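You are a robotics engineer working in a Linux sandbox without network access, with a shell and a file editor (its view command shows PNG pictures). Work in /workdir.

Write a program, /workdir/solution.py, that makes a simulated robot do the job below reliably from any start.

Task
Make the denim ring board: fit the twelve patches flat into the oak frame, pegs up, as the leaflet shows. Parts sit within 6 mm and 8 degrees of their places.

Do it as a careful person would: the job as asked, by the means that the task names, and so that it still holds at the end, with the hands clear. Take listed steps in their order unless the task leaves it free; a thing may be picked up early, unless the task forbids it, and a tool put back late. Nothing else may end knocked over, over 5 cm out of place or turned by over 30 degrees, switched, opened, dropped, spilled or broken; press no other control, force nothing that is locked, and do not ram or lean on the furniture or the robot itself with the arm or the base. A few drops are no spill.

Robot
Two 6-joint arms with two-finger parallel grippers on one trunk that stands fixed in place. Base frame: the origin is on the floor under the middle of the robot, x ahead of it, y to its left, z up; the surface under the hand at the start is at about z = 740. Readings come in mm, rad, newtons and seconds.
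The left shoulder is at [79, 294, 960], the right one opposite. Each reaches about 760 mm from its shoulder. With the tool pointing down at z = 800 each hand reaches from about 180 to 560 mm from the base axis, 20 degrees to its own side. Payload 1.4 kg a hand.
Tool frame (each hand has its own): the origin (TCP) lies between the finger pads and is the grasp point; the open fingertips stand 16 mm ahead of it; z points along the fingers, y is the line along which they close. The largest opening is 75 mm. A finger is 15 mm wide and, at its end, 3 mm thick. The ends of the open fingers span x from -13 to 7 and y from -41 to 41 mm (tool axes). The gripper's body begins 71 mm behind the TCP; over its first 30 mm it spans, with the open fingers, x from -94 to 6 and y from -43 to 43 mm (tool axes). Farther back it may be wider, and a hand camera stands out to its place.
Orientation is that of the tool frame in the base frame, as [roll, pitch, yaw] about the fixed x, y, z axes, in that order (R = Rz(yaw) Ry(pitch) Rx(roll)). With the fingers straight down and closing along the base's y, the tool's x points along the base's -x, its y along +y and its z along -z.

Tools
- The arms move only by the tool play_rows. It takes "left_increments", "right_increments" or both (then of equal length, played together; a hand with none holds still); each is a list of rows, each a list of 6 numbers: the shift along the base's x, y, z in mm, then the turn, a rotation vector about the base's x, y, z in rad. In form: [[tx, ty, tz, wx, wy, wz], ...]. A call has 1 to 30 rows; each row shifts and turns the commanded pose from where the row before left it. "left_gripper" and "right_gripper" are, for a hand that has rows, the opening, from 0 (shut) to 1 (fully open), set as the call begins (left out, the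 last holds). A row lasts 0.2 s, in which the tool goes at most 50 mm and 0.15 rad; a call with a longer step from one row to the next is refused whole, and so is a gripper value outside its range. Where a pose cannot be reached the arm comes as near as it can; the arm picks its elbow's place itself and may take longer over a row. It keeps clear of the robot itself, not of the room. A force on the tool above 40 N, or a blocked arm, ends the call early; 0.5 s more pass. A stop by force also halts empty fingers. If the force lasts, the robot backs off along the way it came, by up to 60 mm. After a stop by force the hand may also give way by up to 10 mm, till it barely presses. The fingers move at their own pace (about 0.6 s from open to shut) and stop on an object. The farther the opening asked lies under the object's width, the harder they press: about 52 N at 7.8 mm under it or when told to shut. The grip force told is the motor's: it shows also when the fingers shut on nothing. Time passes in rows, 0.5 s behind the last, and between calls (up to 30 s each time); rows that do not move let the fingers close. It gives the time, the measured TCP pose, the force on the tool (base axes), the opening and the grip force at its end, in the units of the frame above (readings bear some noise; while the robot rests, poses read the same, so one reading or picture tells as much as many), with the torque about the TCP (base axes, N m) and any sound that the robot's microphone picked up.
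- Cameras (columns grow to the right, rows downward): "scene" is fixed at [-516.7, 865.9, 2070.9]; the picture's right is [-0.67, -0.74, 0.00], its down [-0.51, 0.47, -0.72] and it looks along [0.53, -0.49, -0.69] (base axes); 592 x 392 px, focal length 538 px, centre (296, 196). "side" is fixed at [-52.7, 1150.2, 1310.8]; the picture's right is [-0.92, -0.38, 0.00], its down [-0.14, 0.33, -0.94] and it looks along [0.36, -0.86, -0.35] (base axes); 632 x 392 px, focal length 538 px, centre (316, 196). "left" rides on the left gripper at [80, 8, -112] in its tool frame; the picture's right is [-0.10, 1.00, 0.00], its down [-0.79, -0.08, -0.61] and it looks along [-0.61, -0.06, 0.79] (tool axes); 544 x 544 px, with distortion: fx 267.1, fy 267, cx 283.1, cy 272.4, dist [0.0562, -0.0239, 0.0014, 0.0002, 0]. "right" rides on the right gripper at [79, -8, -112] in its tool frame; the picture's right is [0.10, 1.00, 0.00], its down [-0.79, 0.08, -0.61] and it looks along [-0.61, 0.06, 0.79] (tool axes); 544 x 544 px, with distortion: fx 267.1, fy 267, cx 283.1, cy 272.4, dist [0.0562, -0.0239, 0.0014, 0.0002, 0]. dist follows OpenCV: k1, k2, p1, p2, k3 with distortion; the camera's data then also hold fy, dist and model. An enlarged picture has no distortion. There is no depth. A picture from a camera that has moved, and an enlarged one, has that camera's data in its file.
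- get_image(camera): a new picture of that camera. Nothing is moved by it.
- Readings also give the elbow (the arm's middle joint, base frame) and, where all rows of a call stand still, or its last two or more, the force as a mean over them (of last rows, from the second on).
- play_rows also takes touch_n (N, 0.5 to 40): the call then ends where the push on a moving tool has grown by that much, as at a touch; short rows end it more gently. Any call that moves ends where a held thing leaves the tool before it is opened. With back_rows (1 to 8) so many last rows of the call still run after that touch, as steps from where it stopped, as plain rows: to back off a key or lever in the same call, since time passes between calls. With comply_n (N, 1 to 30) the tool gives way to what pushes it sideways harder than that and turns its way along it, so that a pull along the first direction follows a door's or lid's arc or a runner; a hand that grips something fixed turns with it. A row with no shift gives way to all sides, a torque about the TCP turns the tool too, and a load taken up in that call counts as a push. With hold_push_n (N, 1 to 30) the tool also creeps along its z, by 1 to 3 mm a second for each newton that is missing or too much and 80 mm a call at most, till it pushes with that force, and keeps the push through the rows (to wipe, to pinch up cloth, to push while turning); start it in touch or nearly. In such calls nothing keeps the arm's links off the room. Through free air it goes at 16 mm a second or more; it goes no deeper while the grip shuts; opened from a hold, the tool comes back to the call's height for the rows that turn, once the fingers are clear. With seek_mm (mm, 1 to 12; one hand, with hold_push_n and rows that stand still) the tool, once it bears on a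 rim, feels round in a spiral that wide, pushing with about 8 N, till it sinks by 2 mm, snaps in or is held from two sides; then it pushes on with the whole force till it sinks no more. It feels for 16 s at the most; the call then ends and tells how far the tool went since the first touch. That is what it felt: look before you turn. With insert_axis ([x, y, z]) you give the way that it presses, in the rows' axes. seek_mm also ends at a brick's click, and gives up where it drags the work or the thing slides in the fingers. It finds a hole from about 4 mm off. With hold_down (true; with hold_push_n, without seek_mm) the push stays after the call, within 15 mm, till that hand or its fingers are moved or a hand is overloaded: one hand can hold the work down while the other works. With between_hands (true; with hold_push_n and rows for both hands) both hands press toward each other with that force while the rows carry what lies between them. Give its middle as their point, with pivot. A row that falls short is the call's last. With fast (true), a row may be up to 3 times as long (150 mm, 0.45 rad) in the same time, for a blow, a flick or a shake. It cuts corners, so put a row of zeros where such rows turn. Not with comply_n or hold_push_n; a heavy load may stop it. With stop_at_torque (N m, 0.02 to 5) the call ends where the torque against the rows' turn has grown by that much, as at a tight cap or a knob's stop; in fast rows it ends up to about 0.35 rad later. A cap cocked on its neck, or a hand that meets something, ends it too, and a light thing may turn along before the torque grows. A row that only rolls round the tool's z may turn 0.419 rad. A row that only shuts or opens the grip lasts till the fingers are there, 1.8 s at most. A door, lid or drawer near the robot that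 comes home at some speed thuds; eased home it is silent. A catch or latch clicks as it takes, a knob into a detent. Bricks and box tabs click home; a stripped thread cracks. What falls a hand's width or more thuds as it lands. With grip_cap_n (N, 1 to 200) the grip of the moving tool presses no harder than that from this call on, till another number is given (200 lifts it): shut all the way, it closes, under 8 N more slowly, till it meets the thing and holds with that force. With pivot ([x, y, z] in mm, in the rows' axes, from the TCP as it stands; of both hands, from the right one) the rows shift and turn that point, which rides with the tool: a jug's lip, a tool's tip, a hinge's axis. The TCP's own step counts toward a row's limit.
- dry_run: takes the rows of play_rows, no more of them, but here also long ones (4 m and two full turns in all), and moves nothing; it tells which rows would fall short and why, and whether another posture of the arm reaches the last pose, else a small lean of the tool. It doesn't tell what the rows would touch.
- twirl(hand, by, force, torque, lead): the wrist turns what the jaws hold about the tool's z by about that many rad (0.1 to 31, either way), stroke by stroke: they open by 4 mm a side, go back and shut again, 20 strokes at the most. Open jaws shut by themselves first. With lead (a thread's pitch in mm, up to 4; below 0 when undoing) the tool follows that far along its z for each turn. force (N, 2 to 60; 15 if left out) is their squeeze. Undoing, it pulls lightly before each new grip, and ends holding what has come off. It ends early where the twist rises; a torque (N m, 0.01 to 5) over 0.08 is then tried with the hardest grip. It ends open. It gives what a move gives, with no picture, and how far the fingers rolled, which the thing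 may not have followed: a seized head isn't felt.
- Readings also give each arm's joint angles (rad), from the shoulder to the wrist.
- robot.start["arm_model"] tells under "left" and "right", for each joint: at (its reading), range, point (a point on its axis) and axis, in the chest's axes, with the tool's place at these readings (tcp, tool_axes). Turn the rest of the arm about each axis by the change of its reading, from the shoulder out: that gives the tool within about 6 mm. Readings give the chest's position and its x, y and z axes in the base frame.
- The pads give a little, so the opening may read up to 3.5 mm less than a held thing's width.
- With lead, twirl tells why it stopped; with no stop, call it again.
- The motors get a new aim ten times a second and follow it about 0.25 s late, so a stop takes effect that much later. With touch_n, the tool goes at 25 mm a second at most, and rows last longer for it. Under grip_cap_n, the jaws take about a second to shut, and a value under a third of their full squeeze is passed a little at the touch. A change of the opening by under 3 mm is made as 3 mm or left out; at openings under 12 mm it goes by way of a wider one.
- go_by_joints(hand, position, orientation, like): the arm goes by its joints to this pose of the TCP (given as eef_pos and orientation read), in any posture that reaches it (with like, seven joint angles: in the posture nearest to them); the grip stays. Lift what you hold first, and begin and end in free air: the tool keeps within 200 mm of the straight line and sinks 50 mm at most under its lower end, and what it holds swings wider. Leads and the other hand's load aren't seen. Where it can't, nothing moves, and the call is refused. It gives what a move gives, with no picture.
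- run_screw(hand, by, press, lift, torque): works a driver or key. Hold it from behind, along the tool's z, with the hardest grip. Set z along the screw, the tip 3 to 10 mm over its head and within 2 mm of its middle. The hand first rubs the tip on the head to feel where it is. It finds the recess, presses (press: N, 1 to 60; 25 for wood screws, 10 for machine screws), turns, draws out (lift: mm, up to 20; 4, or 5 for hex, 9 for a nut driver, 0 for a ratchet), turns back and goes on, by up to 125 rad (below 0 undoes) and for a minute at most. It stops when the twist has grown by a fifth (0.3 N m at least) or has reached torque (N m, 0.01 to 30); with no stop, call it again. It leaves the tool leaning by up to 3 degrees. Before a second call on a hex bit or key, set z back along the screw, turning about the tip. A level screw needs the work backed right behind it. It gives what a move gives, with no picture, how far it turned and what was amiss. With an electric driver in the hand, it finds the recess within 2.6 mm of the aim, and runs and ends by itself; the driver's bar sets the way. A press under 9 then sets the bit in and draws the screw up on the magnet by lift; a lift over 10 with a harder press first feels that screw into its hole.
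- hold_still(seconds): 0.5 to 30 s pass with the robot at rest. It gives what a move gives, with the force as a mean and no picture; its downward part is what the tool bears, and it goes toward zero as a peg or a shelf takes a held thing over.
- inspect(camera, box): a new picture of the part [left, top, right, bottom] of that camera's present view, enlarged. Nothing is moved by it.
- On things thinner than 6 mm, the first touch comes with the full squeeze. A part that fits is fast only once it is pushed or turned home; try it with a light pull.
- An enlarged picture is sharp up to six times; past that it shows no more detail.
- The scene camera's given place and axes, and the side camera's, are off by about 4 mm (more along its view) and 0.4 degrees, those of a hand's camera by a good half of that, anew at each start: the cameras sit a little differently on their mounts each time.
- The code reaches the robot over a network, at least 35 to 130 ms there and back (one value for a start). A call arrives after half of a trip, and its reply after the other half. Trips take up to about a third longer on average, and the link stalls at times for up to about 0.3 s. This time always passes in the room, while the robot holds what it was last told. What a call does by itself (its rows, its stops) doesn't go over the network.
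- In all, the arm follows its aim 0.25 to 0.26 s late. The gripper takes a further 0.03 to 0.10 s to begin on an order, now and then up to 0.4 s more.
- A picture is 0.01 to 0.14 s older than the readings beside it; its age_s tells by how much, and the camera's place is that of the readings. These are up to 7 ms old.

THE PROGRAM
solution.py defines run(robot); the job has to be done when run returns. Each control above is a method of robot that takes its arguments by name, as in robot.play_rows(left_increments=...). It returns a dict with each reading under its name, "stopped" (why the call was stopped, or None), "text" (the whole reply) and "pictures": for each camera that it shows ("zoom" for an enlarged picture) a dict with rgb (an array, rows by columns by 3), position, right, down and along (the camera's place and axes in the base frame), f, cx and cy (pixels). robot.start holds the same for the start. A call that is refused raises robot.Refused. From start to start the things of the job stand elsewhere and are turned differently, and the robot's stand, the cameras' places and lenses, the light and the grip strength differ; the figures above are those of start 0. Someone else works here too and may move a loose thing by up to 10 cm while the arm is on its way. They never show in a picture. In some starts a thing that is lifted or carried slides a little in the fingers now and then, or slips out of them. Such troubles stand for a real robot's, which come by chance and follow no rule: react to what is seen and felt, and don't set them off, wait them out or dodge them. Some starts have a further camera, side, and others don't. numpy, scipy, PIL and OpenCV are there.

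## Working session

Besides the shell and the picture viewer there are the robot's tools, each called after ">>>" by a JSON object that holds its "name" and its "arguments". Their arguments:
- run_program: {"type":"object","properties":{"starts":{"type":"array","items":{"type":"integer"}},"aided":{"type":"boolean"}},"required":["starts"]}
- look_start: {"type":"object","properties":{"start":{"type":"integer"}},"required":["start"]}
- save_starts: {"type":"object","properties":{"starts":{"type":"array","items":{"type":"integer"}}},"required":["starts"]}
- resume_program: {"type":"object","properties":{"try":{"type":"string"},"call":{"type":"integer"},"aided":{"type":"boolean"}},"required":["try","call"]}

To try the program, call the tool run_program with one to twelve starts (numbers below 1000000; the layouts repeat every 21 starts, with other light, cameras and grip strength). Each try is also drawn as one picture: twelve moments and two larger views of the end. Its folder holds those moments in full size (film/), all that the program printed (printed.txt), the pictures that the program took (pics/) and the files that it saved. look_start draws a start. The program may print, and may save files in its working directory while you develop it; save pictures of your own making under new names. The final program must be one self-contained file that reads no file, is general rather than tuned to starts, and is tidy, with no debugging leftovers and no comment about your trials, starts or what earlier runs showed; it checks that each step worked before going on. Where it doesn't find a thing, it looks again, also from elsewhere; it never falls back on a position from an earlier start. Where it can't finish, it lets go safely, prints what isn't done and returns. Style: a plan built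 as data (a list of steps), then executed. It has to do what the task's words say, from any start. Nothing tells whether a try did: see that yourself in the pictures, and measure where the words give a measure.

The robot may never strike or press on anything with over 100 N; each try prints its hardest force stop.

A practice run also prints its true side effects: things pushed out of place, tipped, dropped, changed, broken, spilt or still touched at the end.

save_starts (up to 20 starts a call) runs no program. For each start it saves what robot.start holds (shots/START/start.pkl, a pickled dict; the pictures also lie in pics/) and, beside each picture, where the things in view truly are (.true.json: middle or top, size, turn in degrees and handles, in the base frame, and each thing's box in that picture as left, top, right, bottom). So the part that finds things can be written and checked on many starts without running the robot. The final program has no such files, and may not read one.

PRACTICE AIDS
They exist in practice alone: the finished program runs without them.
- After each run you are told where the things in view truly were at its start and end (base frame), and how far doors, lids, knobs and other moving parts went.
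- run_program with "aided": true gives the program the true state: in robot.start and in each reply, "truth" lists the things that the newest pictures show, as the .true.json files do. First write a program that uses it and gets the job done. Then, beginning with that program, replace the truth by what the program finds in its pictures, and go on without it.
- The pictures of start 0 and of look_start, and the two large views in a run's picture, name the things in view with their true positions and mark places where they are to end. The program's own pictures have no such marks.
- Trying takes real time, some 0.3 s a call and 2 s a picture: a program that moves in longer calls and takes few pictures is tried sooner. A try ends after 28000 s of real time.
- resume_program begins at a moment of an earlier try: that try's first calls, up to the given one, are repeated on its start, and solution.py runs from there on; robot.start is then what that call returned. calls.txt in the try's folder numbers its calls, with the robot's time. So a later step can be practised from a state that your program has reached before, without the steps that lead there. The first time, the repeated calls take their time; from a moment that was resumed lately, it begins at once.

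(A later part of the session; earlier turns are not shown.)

```bash
cd /workdir/dev; wc -l src/*.py hook.py; cat src/10_head.py src/20_kin.py
```

```text
  167 src/10_head.py
  176 src/20_kin.py
  221 src/30_vision.py
  146 src/32_find.py
  151 src/40_arm.py
  216 src/50_plan.py
  471 src/60_job.py
   62 hook.py
 1610 total
"""Make the denim ring board: fit twelve pegged patches into the oak frame, row by row.

The hand cameras find the frame and the patches by fitting their outlines; the same fits
calibrate each arm.  A patch is taken by its peg, set down beside its place and slid home.
Lengths are in mm, angles in rad, poses are 4 x 4 matrices in the base frame.
"""
import itertools
from collections import namedtuple

import cv2
import numpy as np
from scipy.ndimage import gaussian_filter1d, maximum_filter1d
from scipy.optimize import linear_sum_assignment
from scipy.spatial.transform import Rotation

DEG = np.pi / 180
HANDS = {"left": 1, "right": -1}
UP = np.array([0.0, 0.0, 1.0])
ANGLES = np.arange(72) * 5 * DEG
FAN = np.c_[np.cos(ANGLES), np.sin(ANGLES)]
MAX_OPENING = 75.0
TABLE = 740.0

# The board as the leaflet draws it from above: x to the right, y away from the maker,
# z up from the table.  Rows are listed in the leaflet's order, each from right to left.
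FRAME_OUT = (132.0, 104.0)
FRAME_IN = (117.2, 89.0)
RIM, FLOOR = 18.0, 9.0
THICK, PEG_TOP, PEG_RADIUS = 9.0, 37.0, 7.0
SEAM, STITCH = 1.36, 4.35
LEAFLET = [
    [("grey", [(76.7, 25.0), (117.2, 21.75), (117.2, 88.5), (58.6, 88.5)]),
     ("cream", [(-4.1, 31.45), (76.7, 25.0), (58.6, 88.5), (12.05, 88.5)]),
     ("dark", [(-48.6, 35.0), (-4.1, 31.45), (12.05, 88.5), (-64.65, 88.5)]),
     ("pale", [(-117.2, 40.5), (-48.6, 35.0), (-64.65, 88.5), (-117.2, 88.5)])],
    [("pale", [(38.55, -30.8), (117.2, -23.7), (117.2, 21.75), (56.65, 26.6)]),
     ("dark", [(-8.0, -35.0), (38.55, -30.8), (56.65, 26.6), (-24.1, 33.05)]),
     ("cream", [(-78.6, -41.4), (-8.0, -35.0), (-24.1, 33.05), (-62.6, 36.15)]),
     ("grey", [(-117.2, -44.9), (-78.6, -41.4), (-62.6, 36.15), (-117.2, 40.5)])],
    [("cream", [(74.7, -88.5), (117.2, -88.5), (117.2, -23.7), (58.7, -29.0)]),
     ("grey", [(1.9, -88.5), (74.7, -88.5), (58.7, -29.0), (16.1, -32.85)]),
     ("pale", [(-46.75, -88.5), (1.9, -88.5), (16.1, -32.85), (-62.8, -40.0)]),
     ("dark", [(-117.2, -88.5), (-46.75, -88.5), (-62.8, -40.0), (-117.2, -44.9)])],
]
# Each row is built from both ends.  Its last patch is a wedge that slides in from the maker's side.
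COLUMN_ORDER = [(0, 3, 2, 1), (0, 3, 1, 2), (0, 3, 2, 1)]


# ---------------------------------------------------------------- geometry

def turn(vector):
    return cv2.Rodrigues(np.array(vector, float))[0]


def turn_vector(R):
    return Rotation.from_matrix(R).as_rotvec()


def pose(position=(0, 0, 0), R=None):
    T = np.eye(4)
    T[:3, 3] = position
    if R is not None:
        T[:3, :3] = R
    return T


def flat_pose(x, y, z, yaw=0.0):
    return pose((x, y, z), turn((0, 0, yaw)))


def twist(six):
    """The pose for a small shift and turn; untwist is its inverse."""
    return pose(six[:3], turn(six[3:]))


def untwist(T):
    return np.r_[T[:3, 3], turn_vector(T[:3, :3])]


def inverse(T):
    return pose(-T[:3, :3].T @ T[:3, 3], T[:3, :3].T)


def apply(T, points):
    return np.asarray(points, float) @ T[:3, :3].T + T[:3, 3]


def shifted(T, by):
    return pose(T[:3, 3] + by, T[:3, :3])


def twist_map(T):
    """Carries a twist given in the axes of T's source over to those of its target."""
    R, A = T[:3, :3], np.zeros((6, 6))
    A[:3, :3] = A[3:, 3:] = R
    A[:3, 3:] = np.cross(T[:3, 3], R.T).T
    return A


def yaw_of(T):
    return np.arctan2(T[1, 0] - T[0, 1], T[0, 0] + T[1, 1])


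def lean_of(T):
    return np.arccos(np.clip(T[2, 2], -1, 1))


def wrap(angle):
    return (angle + np.pi) % (2 * np.pi) - np.pi


def dot(a, b):
    return (a * b).sum(-1)


def unit(v):
    return v / np.maximum(np.linalg.norm(v, axis=-1, keepdims=True), 1e-9)


def at_height(points, z):
    return np.c_[points, np.full(len(points), float(z))]


def prism(polygon, low, high):
    return np.r_[at_height(polygon, low), at_height(polygon, high)]


def rectangle(half):
    return np.array([(-1, -1), (1, -1), (1, 1), (-1, 1)]) * np.array(half, float)


def outward(polygon):
    """Outward normals of the sides of an anticlockwise polygon."""
    along = unit(np.roll(polygon, -1, 0) - polygon)
    return np.c_[along[:, 1], -along[:, 0]]


def grown(polygon, by):
    n = outward(polygon)
    before = np.roll(n, 1, 0)
    return polygon + by * (n + before) / (1 + (n * before).sum(1))[:, None]


def centroid(polygon):
    m = cv2.moments(np.float32(polygon))
    return np.array([m["m10"], m["m01"]]) / m["m00"]


class Patch:
    """One patch.  Its own origin lies under its peg, its axes are those of the board."""

    def __init__(self, row, column, colour, cell):
        cell = np.array(cell)
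        self.row, self.column, self.colour = row, column, colour
        self.name = f"{colour} patch {column + 1} of row {row + 1}"
        self.side = np.sign(COLUMN_ORDER[row][-1] - column)
        self.home = centroid(cell)
        self.outline = grown(cell, -SEAM / 2) - self.home
        self.pose = None
        self.fitted = False

    def corners(self, T, z=0.0):
        return apply(T, at_height(self.outline, z))


def leaflet_patches():
    return [Patch(row, column, *LEAFLET[row][column]) for row, order in enumerate(COLUMN_ORDER) for column in order]


# ---------------------------------------------------------------- the arms' build

SHOULDER_OUT, UPPER_ARM, FOREARM, WRIST, ELBOW_BEND = 20.0, 264.0, 252.3, 73.9, 0.24
TCP_FROM_WRIST = np.array([44.0, 0.0, 166.3])
TURNING = [0, 1, 3, 4, 5, 6]
LINK_KG = (1.5, 1.0, 0.85, 0.8)

Sighting = namedtuple("Sighting", "hand tool read")


def tool_turn(heading, tilt):
    """Fingers down, closing level; the camera trails the heading and the tips lean along it."""
    return turn((0, 0, heading)) @ turn((0, -tilt, 0)) @ np.diag([-1.0, 1.0, -1.0])


class Linkage:
    """Nominal kinematics of one arm."""

    def __init__(self, hand, start):
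        model = start["arm_model"][hand]
        self.side = HANDS[hand]
        self.base = np.array(start["chest position"]) + [*model["point"][0][:2], 0]
        self.low, self.high = np.array(model["range"])[TURNING].T

    def chain(self, q):
        """The joints' points and axes, and the tool's pose, at joint angles q."""
        s = self.side
        plane = turn((0, 0, -s * q[0]))
        pitches = (q[1], q[1] + q[2] - ELBOW_BEND, q[1] + q[2] + q[3])
        links = [plane @ [np.sin(a), 0, np.cos(a)] * length
                 for a, length in zip(pitches, (UPPER_ARM, FOREARM, WRIST))]
        points = self.base + np.cumsum([np.zeros(3), SHOULDER_OUT * plane[:, 0], *links, np.zeros(3)], 0)
        wrist = plane @ turn((0, pitches[2], 0))
        R = wrist @ turn((-s * (q[4] - np.pi / 2), 0, 0)) @ turn((0, 0, -s * q[5]))
        axes = np.array([-s * UP, *[plane[:, 1]] * 3, -s * wrist[:, 0], -s * R[:, 2]])
        return points, axes, pose(points[5] + R @ TCP_FROM_WRIST, R)

    def solve(self, T):
        """Joint angles for one or many tool poses, and by how much the arm could stretch farther."""
        R, z = T[..., :3, :3], T[..., :3, 2]
        w = T[..., :3, 3] - R @ TCP_FROM_WRIST - self.base
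        swing = np.arctan2(w[..., 1], w[..., 0])
        out = np.stack([np.cos(swing), np.sin(swing), 0 * swing], -1)
        pitch = np.arctan2(dot(z, out), z[..., 2]) % (2 * np.pi)
        r, h = dot(w, out) - SHOULDER_OUT - WRIST * np.sin(pitch), w[..., 2] - WRIST * np.cos(pitch)
        span = np.hypot(r, h)
        bend = np.arccos(np.clip((span ** 2 - UPPER_ARM ** 2 - FOREARM ** 2) / (2 * UPPER_ARM * FOREARM), -1, 1))
        lift = np.arctan2(r, h) - np.arctan2(FOREARM * np.sin(bend), UPPER_ARM + FOREARM * np.cos(bend))
        x = np.cos(pitch)[..., None] * out - np.sin(pitch)[..., None] * UP
        sideways = np.arcsin(np.clip(z[..., 1] * out[..., 0] - z[..., 0] * out[..., 1], -1, 1))
        roll = np.arctan2(dot(R[..., 0], np.cross(z, x)), dot(R[..., 0], x))
        q = [-self.side * swing, lift, bend + ELBOW_BEND, pitch - lift - bend - ELBOW_BEND,
             np.pi / 2 + self.side * sideways, -self.side * roll]
        return np.stack(q, -1), UPPER_ARM + FOREARM - span

    def gravity(self, points, axes, T):
        """Rough torque of the links' weight on each joint, in N m."""
        centres = ((points[1] + points[2]) / 2, (points[2] + points[3]) / 2, points[4], apply(T, (-40, 0, -100)))
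        torque = np.zeros(6)
        for last, centre, kg in zip((1, 2, 3, 5), centres, LINK_KG):
            moment = np.cross(centre - points[:last + 1], -9.81e-3 * kg * UP)
            torque[:last + 1] += (moment * axes[:last + 1]).sum(1)
        return torque


class Calibration:
    """What the readings get wrong, estimated from all sightings of the frame.

    Its state: the frame's x, y, the table's z and the frame's yaw; then for each arm six
    joint offsets, the sag of four joints under their load, the camera's seat and the arm's.
    """

    ARM_SPREAD = np.r_[np.array([0.5, 0.7, 0.6, 3.5, 2.5, 3, 0.03, 0.08, 0.4, 0.6]) * DEG,
                       [0.5] * 3, [0.3 * DEG] * 3, 13, 7, 6, 0.4 * DEG, 0.9 * DEG, 0.2 * DEG]
    PLAY = np.array([0.22, 0.16, 0.2, 0.25, 0.22, 0.22]) * DEG
    NOISE = np.diag([0.3] * 3 + [0.05 * DEG] * 3) ** 2

    def __init__(self, linkages):
        self.linkages, self.sightings = linkages, []
        self.guess = np.r_[0, 0, TABLE, 0, np.zeros(44)]
        self.spread = np.r_[60, 60, 1, 8 * DEG, self.ARM_SPREAD, self.ARM_SPREAD]
        self.state, self.cov = self.guess.copy(), np.diag(self.spread ** 2)

    def begin(self, frame):
        self.guess[:4] = self.state[:4] = *frame[:3, 3], yaw_of(frame)

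    def shift_camera(self, hand, shift):
        self.guess[self.part(hand)][10:13] = self.state[self.part(hand)][10:13] = shift

    def fix_frame(self):
        """From here on the frame is the datum, and sightings only correct the arms."""
        self.guess[:4], self.spread[:4] = self.state[:4], (0.01, 0.01, 0.01, 1e-4)

    @property
    def frame(self):
        return flat_pose(*self.state[:4])

    @property
    def table(self):
        return self.state[2]

    @staticmethod
    def part(hand):
        return slice(4, 26) if hand == "left" else slice(26, 48)

    def seat(self, hand):
        base = pose(self.linkages[hand].base)
        return base @ twist(self.state[self.part(hand)][16:]) @ inverse(base)

    def bent(self, hand, q):
        """The joints' points and axes, the tool's pose and the joints' loads at readings q."""
        linkage, own = self.linkages[hand], self.state[self.part(hand)]
        load = linkage.gravity(*linkage.chain(q))[1:5]
        return *linkage.chain(q + own[:6] + np.r_[0, own[6:10] * load, 0]), load

    def real(self, hand, read):
        """Where the tool really is when it reads so."""
        q, _ = self.linkages[hand].solve(read)
        return self.seat(hand) @ self.bent(hand, q)[2] @ inverse(self.linkages[hand].chain(q)[2]) @ read

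    def to_read(self, hand, real):
        """What the tool reads when it really is there."""
        read = real
        for _ in range(4):
            read = real @ inverse(self.real(hand, read)) @ read
        return read

    def room(self, hand, real):
        """Stretch left (mm) and the least distance to a joint's stop (rad) at one or many tool poses."""
        linkage = self.linkages[hand]
        q, slack = linkage.solve(inverse(self.seat(hand)) @ real)
        q = q - self.state[self.part(hand)][:6]
        return slack, np.minimum(q - linkage.low, linkage.high - q)[..., [0, 1, 3, 4, 5]].min(-1)

    def mount(self, view):
        """The camera's pose in the tool's axes."""
        return twist(self.state[self.part(view.hand)][10:16]) @ inverse(view.tool) @ view.read

    def camera(self, view):
        return self.real(view.hand, view.tool) @ self.mount(view)

    def sensitivity(self, view, on_frame):
        """How a thing's pose in the camera moves with the state, and with the joints' play."""
        linkage = self.linkages[view.hand]
        points, axes, _, load = self.bent(view.hand, linkage.solve(view.tool)[0])
        back = inverse(self.camera(view))
        joints = -twist_map(back @ self.seat(view.hand)) @ np.c_[np.cross(points, axes), axes].T
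        J = np.zeros((6, len(self.state)))
        J[:, self.part(view.hand)] = np.c_[joints, joints[:, 1:5] * load, -twist_map(inverse(self.mount(view))),
                                           -twist_map(back @ pose(linkage.base))]
        J[:, :4] = twist_map(back @ pose(self.state[:3]))[:, [0, 1, 2, 5]] * [on_frame, on_frame, 1, on_frame]
        return J, (joints * self.PLAY ** 2) @ joints.T

    def doubt(self, view, on_frame):
        """Covariance of a thing's pose in the camera, if its pose on the table or frame is known."""
        J, play = self.sensitivity(view, on_frame)
        return J @ self.cov @ J.T + play + self.NOISE

    def learn(self, view, seen, cov):
        """Take in the frame's pose as seen in a view.  Sightings that disagree count less."""
        self.sightings.append((Sighting(view.hand, view.tool, view.read), seen, cov))
        for _ in range(3 if len(self.sightings) < 14 else 1):
            normal = np.diag(self.spread ** -2.0)
            pull = normal @ (self.guess - self.state)
            for index, (past, seen, cov) in enumerate(self.sightings):
                J, play = self.sensitivity(past, True)
                miss = untwist(seen @ inverse(self.frame) @ self.camera(past))
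                weight = np.linalg.inv(cov + play + self.NOISE)
                if index < len(self.sightings) - 1:
                    weight /= 1 + miss @ weight @ miss / 30
                normal += J.T @ weight @ J
                pull += J.T @ weight @ miss
            self.cov = np.linalg.inv(normal)
            self.state = self.state + self.cov @ pull
```

```bash
cd /workdir/dev; cat src/30_vision.py
```

```text
# ---------------------------------------------------------------- seeing

FINGER = [(4, -1, 17), (4, 4, 17), (-9, -1, 17), (-9, 4, 17), (7, -1, 0), (7, 8, 0),
          (0, -1, -64), (0, 29, -64), (-65, -1, -64), (-65, 29, -64)]
SPACING = 2.0
TABLE_COLOUR = (0.24, 0.7)
FINGERTIP = (5.1, 2.0, 14.6)
PALM = list(itertools.product((-94, 0), (-52, 52), (-64, -95)))

Edges = namedtuple("Edges", "points along side stitched")
Fit = namedtuple("Fit", "pose cov share count")


def camera_pose(picture):
    axes = np.array([picture["right"], picture["down"], picture["along"]]).T
    return pose(picture["position"], Rotation.from_matrix(axes).as_matrix())


def hue_and_tint(colours):
    """How red rather than yellow these colours are, and how warm."""
    r, g, b = np.moveaxis(colours + 4, -1, 0)
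    return (r - g) / np.maximum(r - b, 1), np.log(r / b)


class View:
    """A hand camera's picture, with the readings that go with it."""

    def __init__(self, picture, hand, tool, opening, zoom=1.0, table_colour=None):
        self.hand, self.tool, self.opening, self.zoom = hand, tool, opening, zoom
        self.rgb = picture["rgb"].astype(np.float32)
        self.lens = np.array([[picture["f"], 0, picture["cx"] - 0.5],
                              [0, picture.get("fy", picture["f"]), picture["cy"] - 0.5], [0, 0, 1]])
        self.dist = np.array(picture.get("dist", np.zeros(5)), float)
        self.read = camera_pose(picture)
        self.blind = np.zeros(self.rgb.shape[:2], np.uint8)
        to_camera = inverse(self.read) @ tool
        for side in (1, -1):
            self.hide(self.blind, apply(to_camera, (np.array(FINGER) + [0, opening / 2, 0]) * [1, side, 1]), 5)
        self.hide(self.blind, apply(to_camera, PALM), 5)
        hue, tint = hue_and_tint(cv2.blur(self.rgb, (3, 3))[::3, ::3])
        (self.table_hue, self.table_tint), scope = (TABLE_COLOUR, 2.5) if table_colour is None else (table_colour, 1)
        yellow = (self.blind[::3, ::3] == 0) & (np.hypot((hue - self.table_hue) / 0.06, (tint - self.table_tint) / 0.18) < scope)
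        if yellow.sum() > 800:
            self.table_hue, self.table_tint = np.median([hue[yellow], tint[yellow]], 1)

    def oak(self, colours):
        """From 0 to 1, how much these colours look like oak."""
        hue, tint = hue_and_tint(colours)
        return np.clip((hue - self.table_hue - 0.04) / 0.1, 0, 1) * np.clip((tint - self.table_tint + 0.42) / 0.17, 0, 1)

    def pixels(self, points):
        x, y = (points[..., k] / np.maximum(points[..., 2], 1.0) for k in (0, 1))
        k1, k2, p1, p2, k3 = self.dist
        r = np.minimum(x * x + y * y, 2.2)
        bulge = 1 + r * (k1 + r * (k2 + r * k3))
        bent = np.stack([x * bulge + 2 * p1 * x * y + p2 * (r + 2 * x * x),
                         y * bulge + p1 * (r + 2 * y * y) + 2 * p2 * x * y], -1)
        return np.clip(bent * self.lens[[0, 1], [0, 1]] + self.lens[:2, 2], -5e3, 5e3)

    def slopes(self, pixels):
        return cv2.undistortPoints(np.float64(pixels).reshape(-1, 1, 2), self.lens, self.dist)[:, 0]

    def on_plane(self, pixels, camera, z):
        """Where these pixels lie on the level plane at height z; far off for those that miss it."""
        rays = at_height(self.slopes(pixels), 1) @ camera[:3, :3].T
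        return camera[:2, 3] + rays[:, :2] * ((z - camera[2, 3]) / np.minimum(rays[:, 2], -1e-3))[:, None]

    def hide(self, mask, points, margin):
        """Mark the picture of a convex body, given in the camera's axes, in a mask."""
        points = points[points[:, 2] > 10]
        if len(points) > 2:
            hull = cv2.convexHull(np.int32(np.round(self.pixels(points))))
            cv2.fillConvexPoly(mask, hull, 1)
            cv2.polylines(mask, [hull], True, 1, round((2 * margin - 1) * self.zoom))

    def clear(self, points, mask=None, border=5):
        """Which of these points, given in the camera's axes, can be seen."""
        mask = self.blind if mask is None else mask
        u, v = np.round(self.pixels(points)).astype(int).T
        h, w = mask.shape
        inside = (points[:, 2] > 25) & (u >= border) & (v >= border) & (u < w - border) & (v < h - border)
        return inside & (mask[np.clip(v, 0, h - 1), np.clip(u, 0, w - 1)] == 0)

    def cut(self, pixels):
        """Which of these pixels lie at the picture's border or next to the gripper."""
        mask = np.pad(self.blind[1:-1, 1:-1], 1, constant_values=1)
        return cv2.dilate(mask, np.ones((5, 5), np.uint8))[pixels[:, 1], pixels[:, 0]] > 0

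    def sample(self, pixels):
        grid = np.float32(pixels).reshape(len(pixels), -1, 2)
        colours = cv2.remap(self.rgb, grid, None, cv2.INTER_LINEAR, borderMode=cv2.BORDER_REPLICATE)
        return colours.reshape(*np.shape(pixels)[:-1], 3)


def outline_edges(polygons, z, stitched):
    """Samples along the sides of level polygons.  What they bound lies to their left."""
    sides = [ends for polygon in polygons for ends in zip(polygon, np.roll(polygon, -1, 0))]
    points, along, side = zip(*[(a + s * unit(b - a), unit(b - a), number) for number, (a, b) in enumerate(sides)
                                for s in np.arange(3.5, np.linalg.norm(b - a) - 3.5, SPACING)])
    return Edges(at_height(points, z), at_height(along, 0), np.eye(len(sides))[list(side)], stitched)


def stitch_edges(patch):
    return outline_edges([grown(patch.outline, -STITCH)], THICK, True)


FRAME_EDGES = outline_edges([rectangle(FRAME_OUT), rectangle(FRAME_IN)[::-1]], RIM, False)
FRAME_BODY = prism(rectangle(FRAME_OUT), 0, RIM)
PEG_BODY = prism(PEG_RADIUS * FAN[::9], THICK, PEG_TOP)


def border_signal(strip, pitch, view):
    """High where the rim's oak gives way to something else, or to oak in the shade."""
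    smooth = gaussian_filter1d(strip, 0.8 / pitch, axis=1, mode="nearest")
    face, beyond = (np.roll(smooth, side * round(1.5 / pitch), 1) for side in (1, -1))
    slope = gaussian_filter1d(strip, 0.8 / pitch, axis=1, order=1, mode="nearest") / pitch
    slope = np.linalg.norm(slope * (1.3, 1.3, 1) - 0.5 * slope.mean(2, keepdims=True), axis=2)
    light, lighter = np.linalg.norm(face + beyond, axis=2) / 2 + 40, beyond[..., 0] > face[..., 0]
    return slope, slope / light * view.oak(face) * (1 - view.oak(beyond) * lighter)


def stitch_signal(strip, pitch, view):
    """High where a thin orange line runs with like cloth on both sides."""
    warmth = (strip[..., 0] - strip[..., 2]) / (strip[..., 0] + strip[..., 2] + 40)
    line = gaussian_filter1d(warmth, 0.3 / pitch, axis=1, mode="nearest")
    left, right = (np.roll(line, side * round(1.4 / pitch), 1) for side in (1, -1))
    ridge = line - (left + right) / 2
    cloth = hue_and_tint(np.roll(strip, round(1.4 / pitch), 1))[1] < view.table_tint - 0.17
    return ridge, ridge * cloth * np.exp(-((left - right) / 0.06) ** 2)


class Probes:
    """Search lines across the edges of a thing at pose T in the camera, `span` to either side.

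    Distances along them are in pixels of the plain picture, also in an enlarged one.
    """

    def __init__(self, view, edges, T, span, mask):
        seen = view.clear(apply(T, edges.points), mask)
        self.view, self.points, self.side = view, edges.points[seen], edges.side[seen]
        if len(self.points) < 16:
            return
        self.centre = view.pixels(apply(T, self.points))
        along = view.pixels(apply(T, self.points + SPACING * edges.along[seen])) - self.centre
        self.weight = np.minimum(np.linalg.norm(along, axis=1) / (4 * np.sqrt(view.zoom)), 1)
        along = unit(along)
        self.across = np.c_[-along[:, 1], along[:, 0]]
        self.pitch, length, signal = (0.25, 3, stitch_signal) if edges.stitched else (0.5, 2, border_signal)
        self.steps = np.arange(-span - 3, span + 3.1, self.pitch)
        beside = view.zoom * along[:, None] * np.arange(-length, length + 0.1, 2 * self.pitch)[:, None]
        lines = self.centre[:, None] + view.zoom * self.across[:, None] * self.steps[:, None]
        self.signal, self.worth = signal(view.sample(lines[:, :, None] + beside[:, None]).mean(2), self.pitch, view)
        self.worth[:, abs(self.steps) > span + 0.6] = 0

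    def offsets(self, T):
        """Where on its line each sample lies if the thing is at T."""
        return dot(self.view.pixels(apply(T, self.points)) - self.centre, self.across) / self.view.zoom

    def jacobian(self, T):
        pull = np.stack([self.offsets(shifted(T, 0.01 * e)) - self.offsets(T) for e in np.eye(3)], 1) / 0.01
        return np.c_[pull, np.cross(apply(T, self.points), pull)]

    def peaks(self):
        """On each line, where the worthiest peak is, and its worth."""
        before, here, after = self.signal[:, :-2], self.signal[:, 1:-1], self.signal[:, 2:]
        worth = self.worth[:, 1:-1] * ((here >= before) & (here > after))
        best = np.arange(len(here)), (worth * np.exp(-2 * (self.steps[1:-1] / self.steps[-1]) ** 2)).argmax(1)
        nearer = 0.5 * (before - after)[best] / np.minimum((before - 2 * here + after)[best], -1e-9)
        return self.steps[1:-1][best[1]] + self.pitch * np.clip(nearer, -1, 1), worth[best]

    def vote(self, T, prior, dice):
        """The pose within the prior that most lines agree on, found by ever narrower sampling."""
        merit = np.clip(self.worth / 0.04, 0, 1) * self.weight[:, None]
        root = np.linalg.cholesky(prior)
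        J, lines = self.jacobian(T) @ root / self.pitch, np.arange(len(merit))
        guesses = 1.3 * dice.normal(size=(3000, 6))
        for blur in (4, 2.5, 1.5, 1, 0.6):
            wide = gaussian_filter1d(maximum_filter1d(merit, 1 + 2 * round(blur / self.pitch / 2)), blur / self.pitch / 2)
            columns = np.clip(np.round(guesses @ J.T).astype(int) + len(self.steps) // 2, 0, len(self.steps) - 1)
            best = guesses[np.argsort(0.15 * dot(guesses, guesses) - wide[lines, columns].sum(1))[:60]]
            pairs = best[dice.integers(60, size=(3, 1200))]
            guesses = np.r_[best, pairs[0] + 0.35 * (pairs[1] - pairs[2]) + 0.02 * blur * dice.normal(size=(1200, 6))]
        return twist(root @ best[0]) @ T


def refine(view, edges, begin, expected, prior, mask=None, spans=(3, 2, 1.5)):
    """The pose in the camera at which the edges meet the picture, given a Gaussian prior on it.

    Each side as a whole may show a little off its true place.
    """
    T, stiffness, sharpness = begin, np.linalg.inv(prior), 0.4 if edges.stitched else 0.8
    for span in spans:
        probes = Probes(view, edges, T, span, mask)
        if len(probes.points) < 16:
            return Fit(expected, prior, 0.0, 0.0)
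        found, worth = probes.peaks()
        for scale in (span, span / 2, span / 4):
            miss, J = probes.offsets(T) - found, probes.jacobian(T)
            weight = probes.weight * np.clip(worth / 0.03, 0, 1) / (1 + (miss / max(scale, 0.75 * sharpness)) ** 2) ** 2
            weight /= (sharpness / 2) ** 2
            shared = probes.side.T * weight
            weighed = J.T * weight - (shared @ J).T / (shared.sum(1) + (0.35 * sharpness) ** -2) @ shared
            normal = weighed @ J + stiffness
            T = twist(-np.linalg.solve(normal, weighed @ miss + stiffness @ untwist(T @ inverse(expected)))) @ T
    count = probes.weight[(abs(probes.offsets(T) - found) < sharpness) & (worth > 0.01)].sum()
    return Fit(T, np.linalg.inv(normal), count / probes.weight.sum(), count)


def best_fit(view, edges, expected, prior, mask, span=22, tries=4):
    """Search the whole prior for the edges, anew from the best pose so far until they fit well."""
    dice, best = np.random.default_rng(0), refine(view, edges, expected, expected, prior, mask)
    for attempt in range(tries):
        begin = best.pose if attempt % 2 else expected
        probes = Probes(view, edges, begin, span, mask)
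        if best.share > 0.95 or len(probes.points) < 16:
            break
        fit = refine(view, edges, probes.vote(begin, prior, dice), expected, prior, mask)
        best = max(best, fit, key=lambda fit: fit.share * fit.count)
    return best
```

```bash
cd /workdir/dev; cat src/32_find.py
```

```text
def materials(view):
    """Masks of the cloth, the oak and the bare table in a picture, told apart by hue."""
    hue, tint = hue_and_tint(cv2.GaussianBlur(view.rgb, (0, 0), 0.8))
    seen, warm, red = view.blind == 0, tint > view.table_tint - 0.29, hue > view.table_hue + 0.11
    return seen & ~warm, seen & warm & red, seen & warm & ~red


def blobs(mask, least):
    """Outlines of the regions of a mask that cover at least so many pixels."""
    mask = cv2.morphologyEx(np.uint8(mask), cv2.MORPH_OPEN, np.ones((3, 3), np.uint8))
    outlines = cv2.findContours(mask, cv2.RETR_EXTERNAL, cv2.CHAIN_APPROX_NONE)[0]
    return [outline[:, 0] for outline in outlines if cv2.contourArea(outline) >= least]


def camera_shift(views):
    """How far a camera sits from its given place, in the tool's axes, by where the fingertips show.

    The views have one opening.  The fingers are what stays dark in all of them.
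    """
    view, steps = views[0], np.arange(-16, 20, 0.25)
    mount = inverse(view.tool) @ view.read
    normal, pull = np.eye(3) / 100, np.zeros(3)
    for side in (1, -1):
        tip = (np.array(FINGERTIP) + (0, view.opening / 2, 0)) * (1, side, 1)
        window = view.pixels(apply(inverse(mount), tip)) + np.stack(np.meshgrid(steps, steps), -1)
        light = np.max([other.sample(window).sum(2) for other in views], 0)
        labels = cv2.connectedComponents(np.uint8(light < np.mean(np.percentile(light, (5, 70)))))[1]
        finger = window[labels == labels[-1, light[-1].argmin()]]
        end = finger[finger[:, 1] < finger[:, 1].min() + 3].mean(0)
        ray = unit(mount[:3, :3] @ [*view.slopes(end)[0], 1])
        across = np.eye(3) - np.outer(ray, ray)
        normal += across
        pull += across @ (tip - mount[:3, 3])
    return np.linalg.solve(normal, pull)


def fit_silhouette(view, outline, body, expected, prior, begin):
    """The pose in the camera at which a convex body fills an outline."""
    points = view.slopes(outline[~view.cut(outline)][::3])
    T, stiffness = begin, np.linalg.inv(prior)

    def outside(T):
        seen = apply(T, body)
        hull = cv2.convexHull(np.float32(seen[:, :2] / np.maximum(seen[:, 2:], 20)))[:, 0]
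        return ((points[:, None] - hull) * outward(hull)).sum(2).max(1) * view.lens[0, 0]

    nudges = np.diag([0.1] * 3 + [0.0005] * 3)
    for scale in (30, 20, 12, 8, 5, 3, 2, 2):
        miss = outside(T)
        J = np.stack([(outside(twist(nudge) @ T) - miss) / nudge.max() for nudge in nudges], 1)
        weight = 1 / (scale ** 2 + miss ** 2)
        pull = J.T @ (weight * miss) + stiffness @ untwist(T @ inverse(expected))
        T = twist(-np.linalg.solve(J.T @ (J * weight[:, None]) + stiffness, pull)) @ T
    return T, np.mean(abs(outside(T)) < 2)


def frame_outlines(view, camera):
    """Oak regions of about the frame's size: each one's outline and the frame's rough pose."""
    for outline in blobs(materials(view)[1], 2500):
        points = np.float32(view.on_plane(outline, camera, TABLE + 0.75 * RIM))
        middle, size, angle = cv2.minAreaRect(points)
        yaw = angle * DEG + (np.pi / 2 if size[0] < size[1] else 0)
        fullness = cv2.contourArea(points) / (4 * FRAME_OUT[0] * FRAME_OUT[1])
        if 0.6 < fullness < 1.6 and max(size) < 360 and view.cut(outline).mean() < 0.25 and middle[0] < 850:
            # The board's y points away from the robot.
            yield outline, flat_pose(*middle, TABLE, yaw % np.pi - np.pi)


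def fit_frame(view, calibration, mask=None, search=False):
    """Fit the frame in a view and, if that works, learn from it.  Gives its pose in the camera."""
    camera, prior = calibration.camera(view), calibration.doubt(view, True)
    expected = inverse(camera) @ calibration.frame
    fits = [refine(view, FRAME_EDGES, expected, expected, prior, mask, (6, 4, 2, 2)) if search
            else best_fit(view, FRAME_EDGES, expected, 3 * prior, mask)]
    for outline, rough in frame_outlines(view, camera) if search else ():
        begin, _ = fit_silhouette(view, outline, FRAME_BODY, expected, prior, inverse(camera) @ rough)
        fits.append(refine(view, FRAME_EDGES, begin, expected, prior, mask))
    fit = max(fits, key=lambda fit: fit.share * fit.count)
    trace_log("frame", fit)
    if fit.share < (0.8 if search else 0.6) or fit.count < (80 if search else 40):
        return None
    prior = prior if search else 3 * prior
    calibration.learn(view, fit.pose, np.linalg.inv(np.linalg.inv(fit.cov) - 0.999 * np.linalg.inv(prior)))
    return fit


# Each cloth's brightness and blueness beside the table's, as logarithms.
CLOTHS = {"cream": (0.18, 0.53), "grey": (-0.42, 0.71), "pale": (-0.03, 0.99), "dark": (-0.83, 1.2)}

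Blob = namedtuple("Blob", "middle breadth colour grain")


def breadth(points):
    """How far a shape reaches in each direction of the fan, from its own middle; and that middle."""
    reach = (points @ FAN.T).max(0)
    middle = 2 * reach @ FAN / len(FAN)
    return reach - FAN @ middle, middle


def cloth_blobs(view, camera, calibration):
    """Patch-sized pieces of cloth that lie whole in a view, outside the frame."""
    cloth, _, table = materials(view)
    taken = np.zeros(cloth.shape, np.uint8)
    for corner in rectangle(FRAME_OUT):
        block = corner + rectangle((23, 23)) - 8 * np.sign(corner)
        view.hide(taken, apply(inverse(camera) @ calibration.frame, prism(block, 0, RIM)), 1)
    for outline in blobs(cloth & (taken == 0), 120):
        points = view.on_plane(outline, camera, calibration.table + THICK)
        reach, middle = breadth(points)
        height, distance = camera[2, 3] - calibration.table, np.linalg.norm(middle - camera[:2, 3])
        if not 24 < reach.mean() < 48 or view.cut(outline).mean() > 0.04 or height < 0.36 * distance:
            continue
        inside = cv2.fillPoly(np.zeros_like(taken), [outline], 1)
        face = (cv2.erode(inside, np.ones((3, 3), np.uint8)) > 0) & cloth
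        around = (cv2.dilate(inside, np.ones((25, 25), np.uint8)) > cv2.dilate(inside, np.ones((9, 9), np.uint8))) & table
        if face.sum() > 30 and around.sum() > 300:
            r, g, b = np.log((np.median(view.rgb[face], 0) + 4) / (np.median(view.rgb[around], 0) + 4))
            yield Blob(middle, reach, np.array([g, b - r]), (height ** 2 + distance ** 2) / height / view.lens[0, 0])


def resemblance(blob, patch, table):
    """How unlike a patch a blob is, and the patch's pose if it is that one."""
    reach, middle = breadth(patch.outline)
    miss = np.array([blob.breadth - np.roll(reach, k) for k in range(len(FAN))])
    shape = miss.var(1) + 0.3 * miss.mean(1) ** 2
    best = shape.argmin()
    colour = (((blob.colour - CLOTHS[patch.colour]) / (0.1, 0.1)) ** 2).sum()
    T = flat_pose(*blob.middle, table, ANGLES[best]) @ flat_pose(*-middle, 0)
    return shape[best] / (0.5 + (0.4 * blob.grain) ** 2) + colour, T


def spread_about(T, shift, rise, yaw, lean):
    """Covariance, in the camera's axes, of a patch at pose T that may lie off by so much."""
    A = twist_map(T)
    return (A * np.array([shift, shift, rise, lean, lean, yaw]) ** 2) @ A.T


def fit_patch(view, patch, expected, prior, mask):
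    """The patch's pose in the camera, by its stitch line, or None if that isn't there."""
    mask = mask.copy()
    view.hide(mask, apply(expected, PEG_BODY), 2)
    fit = best_fit(view, stitch_edges(patch), expected, prior, mask)
    trace_log("fit", patch, fit)
    return fit.pose if fit.share > 0.66 and fit.count > 22 else None
```

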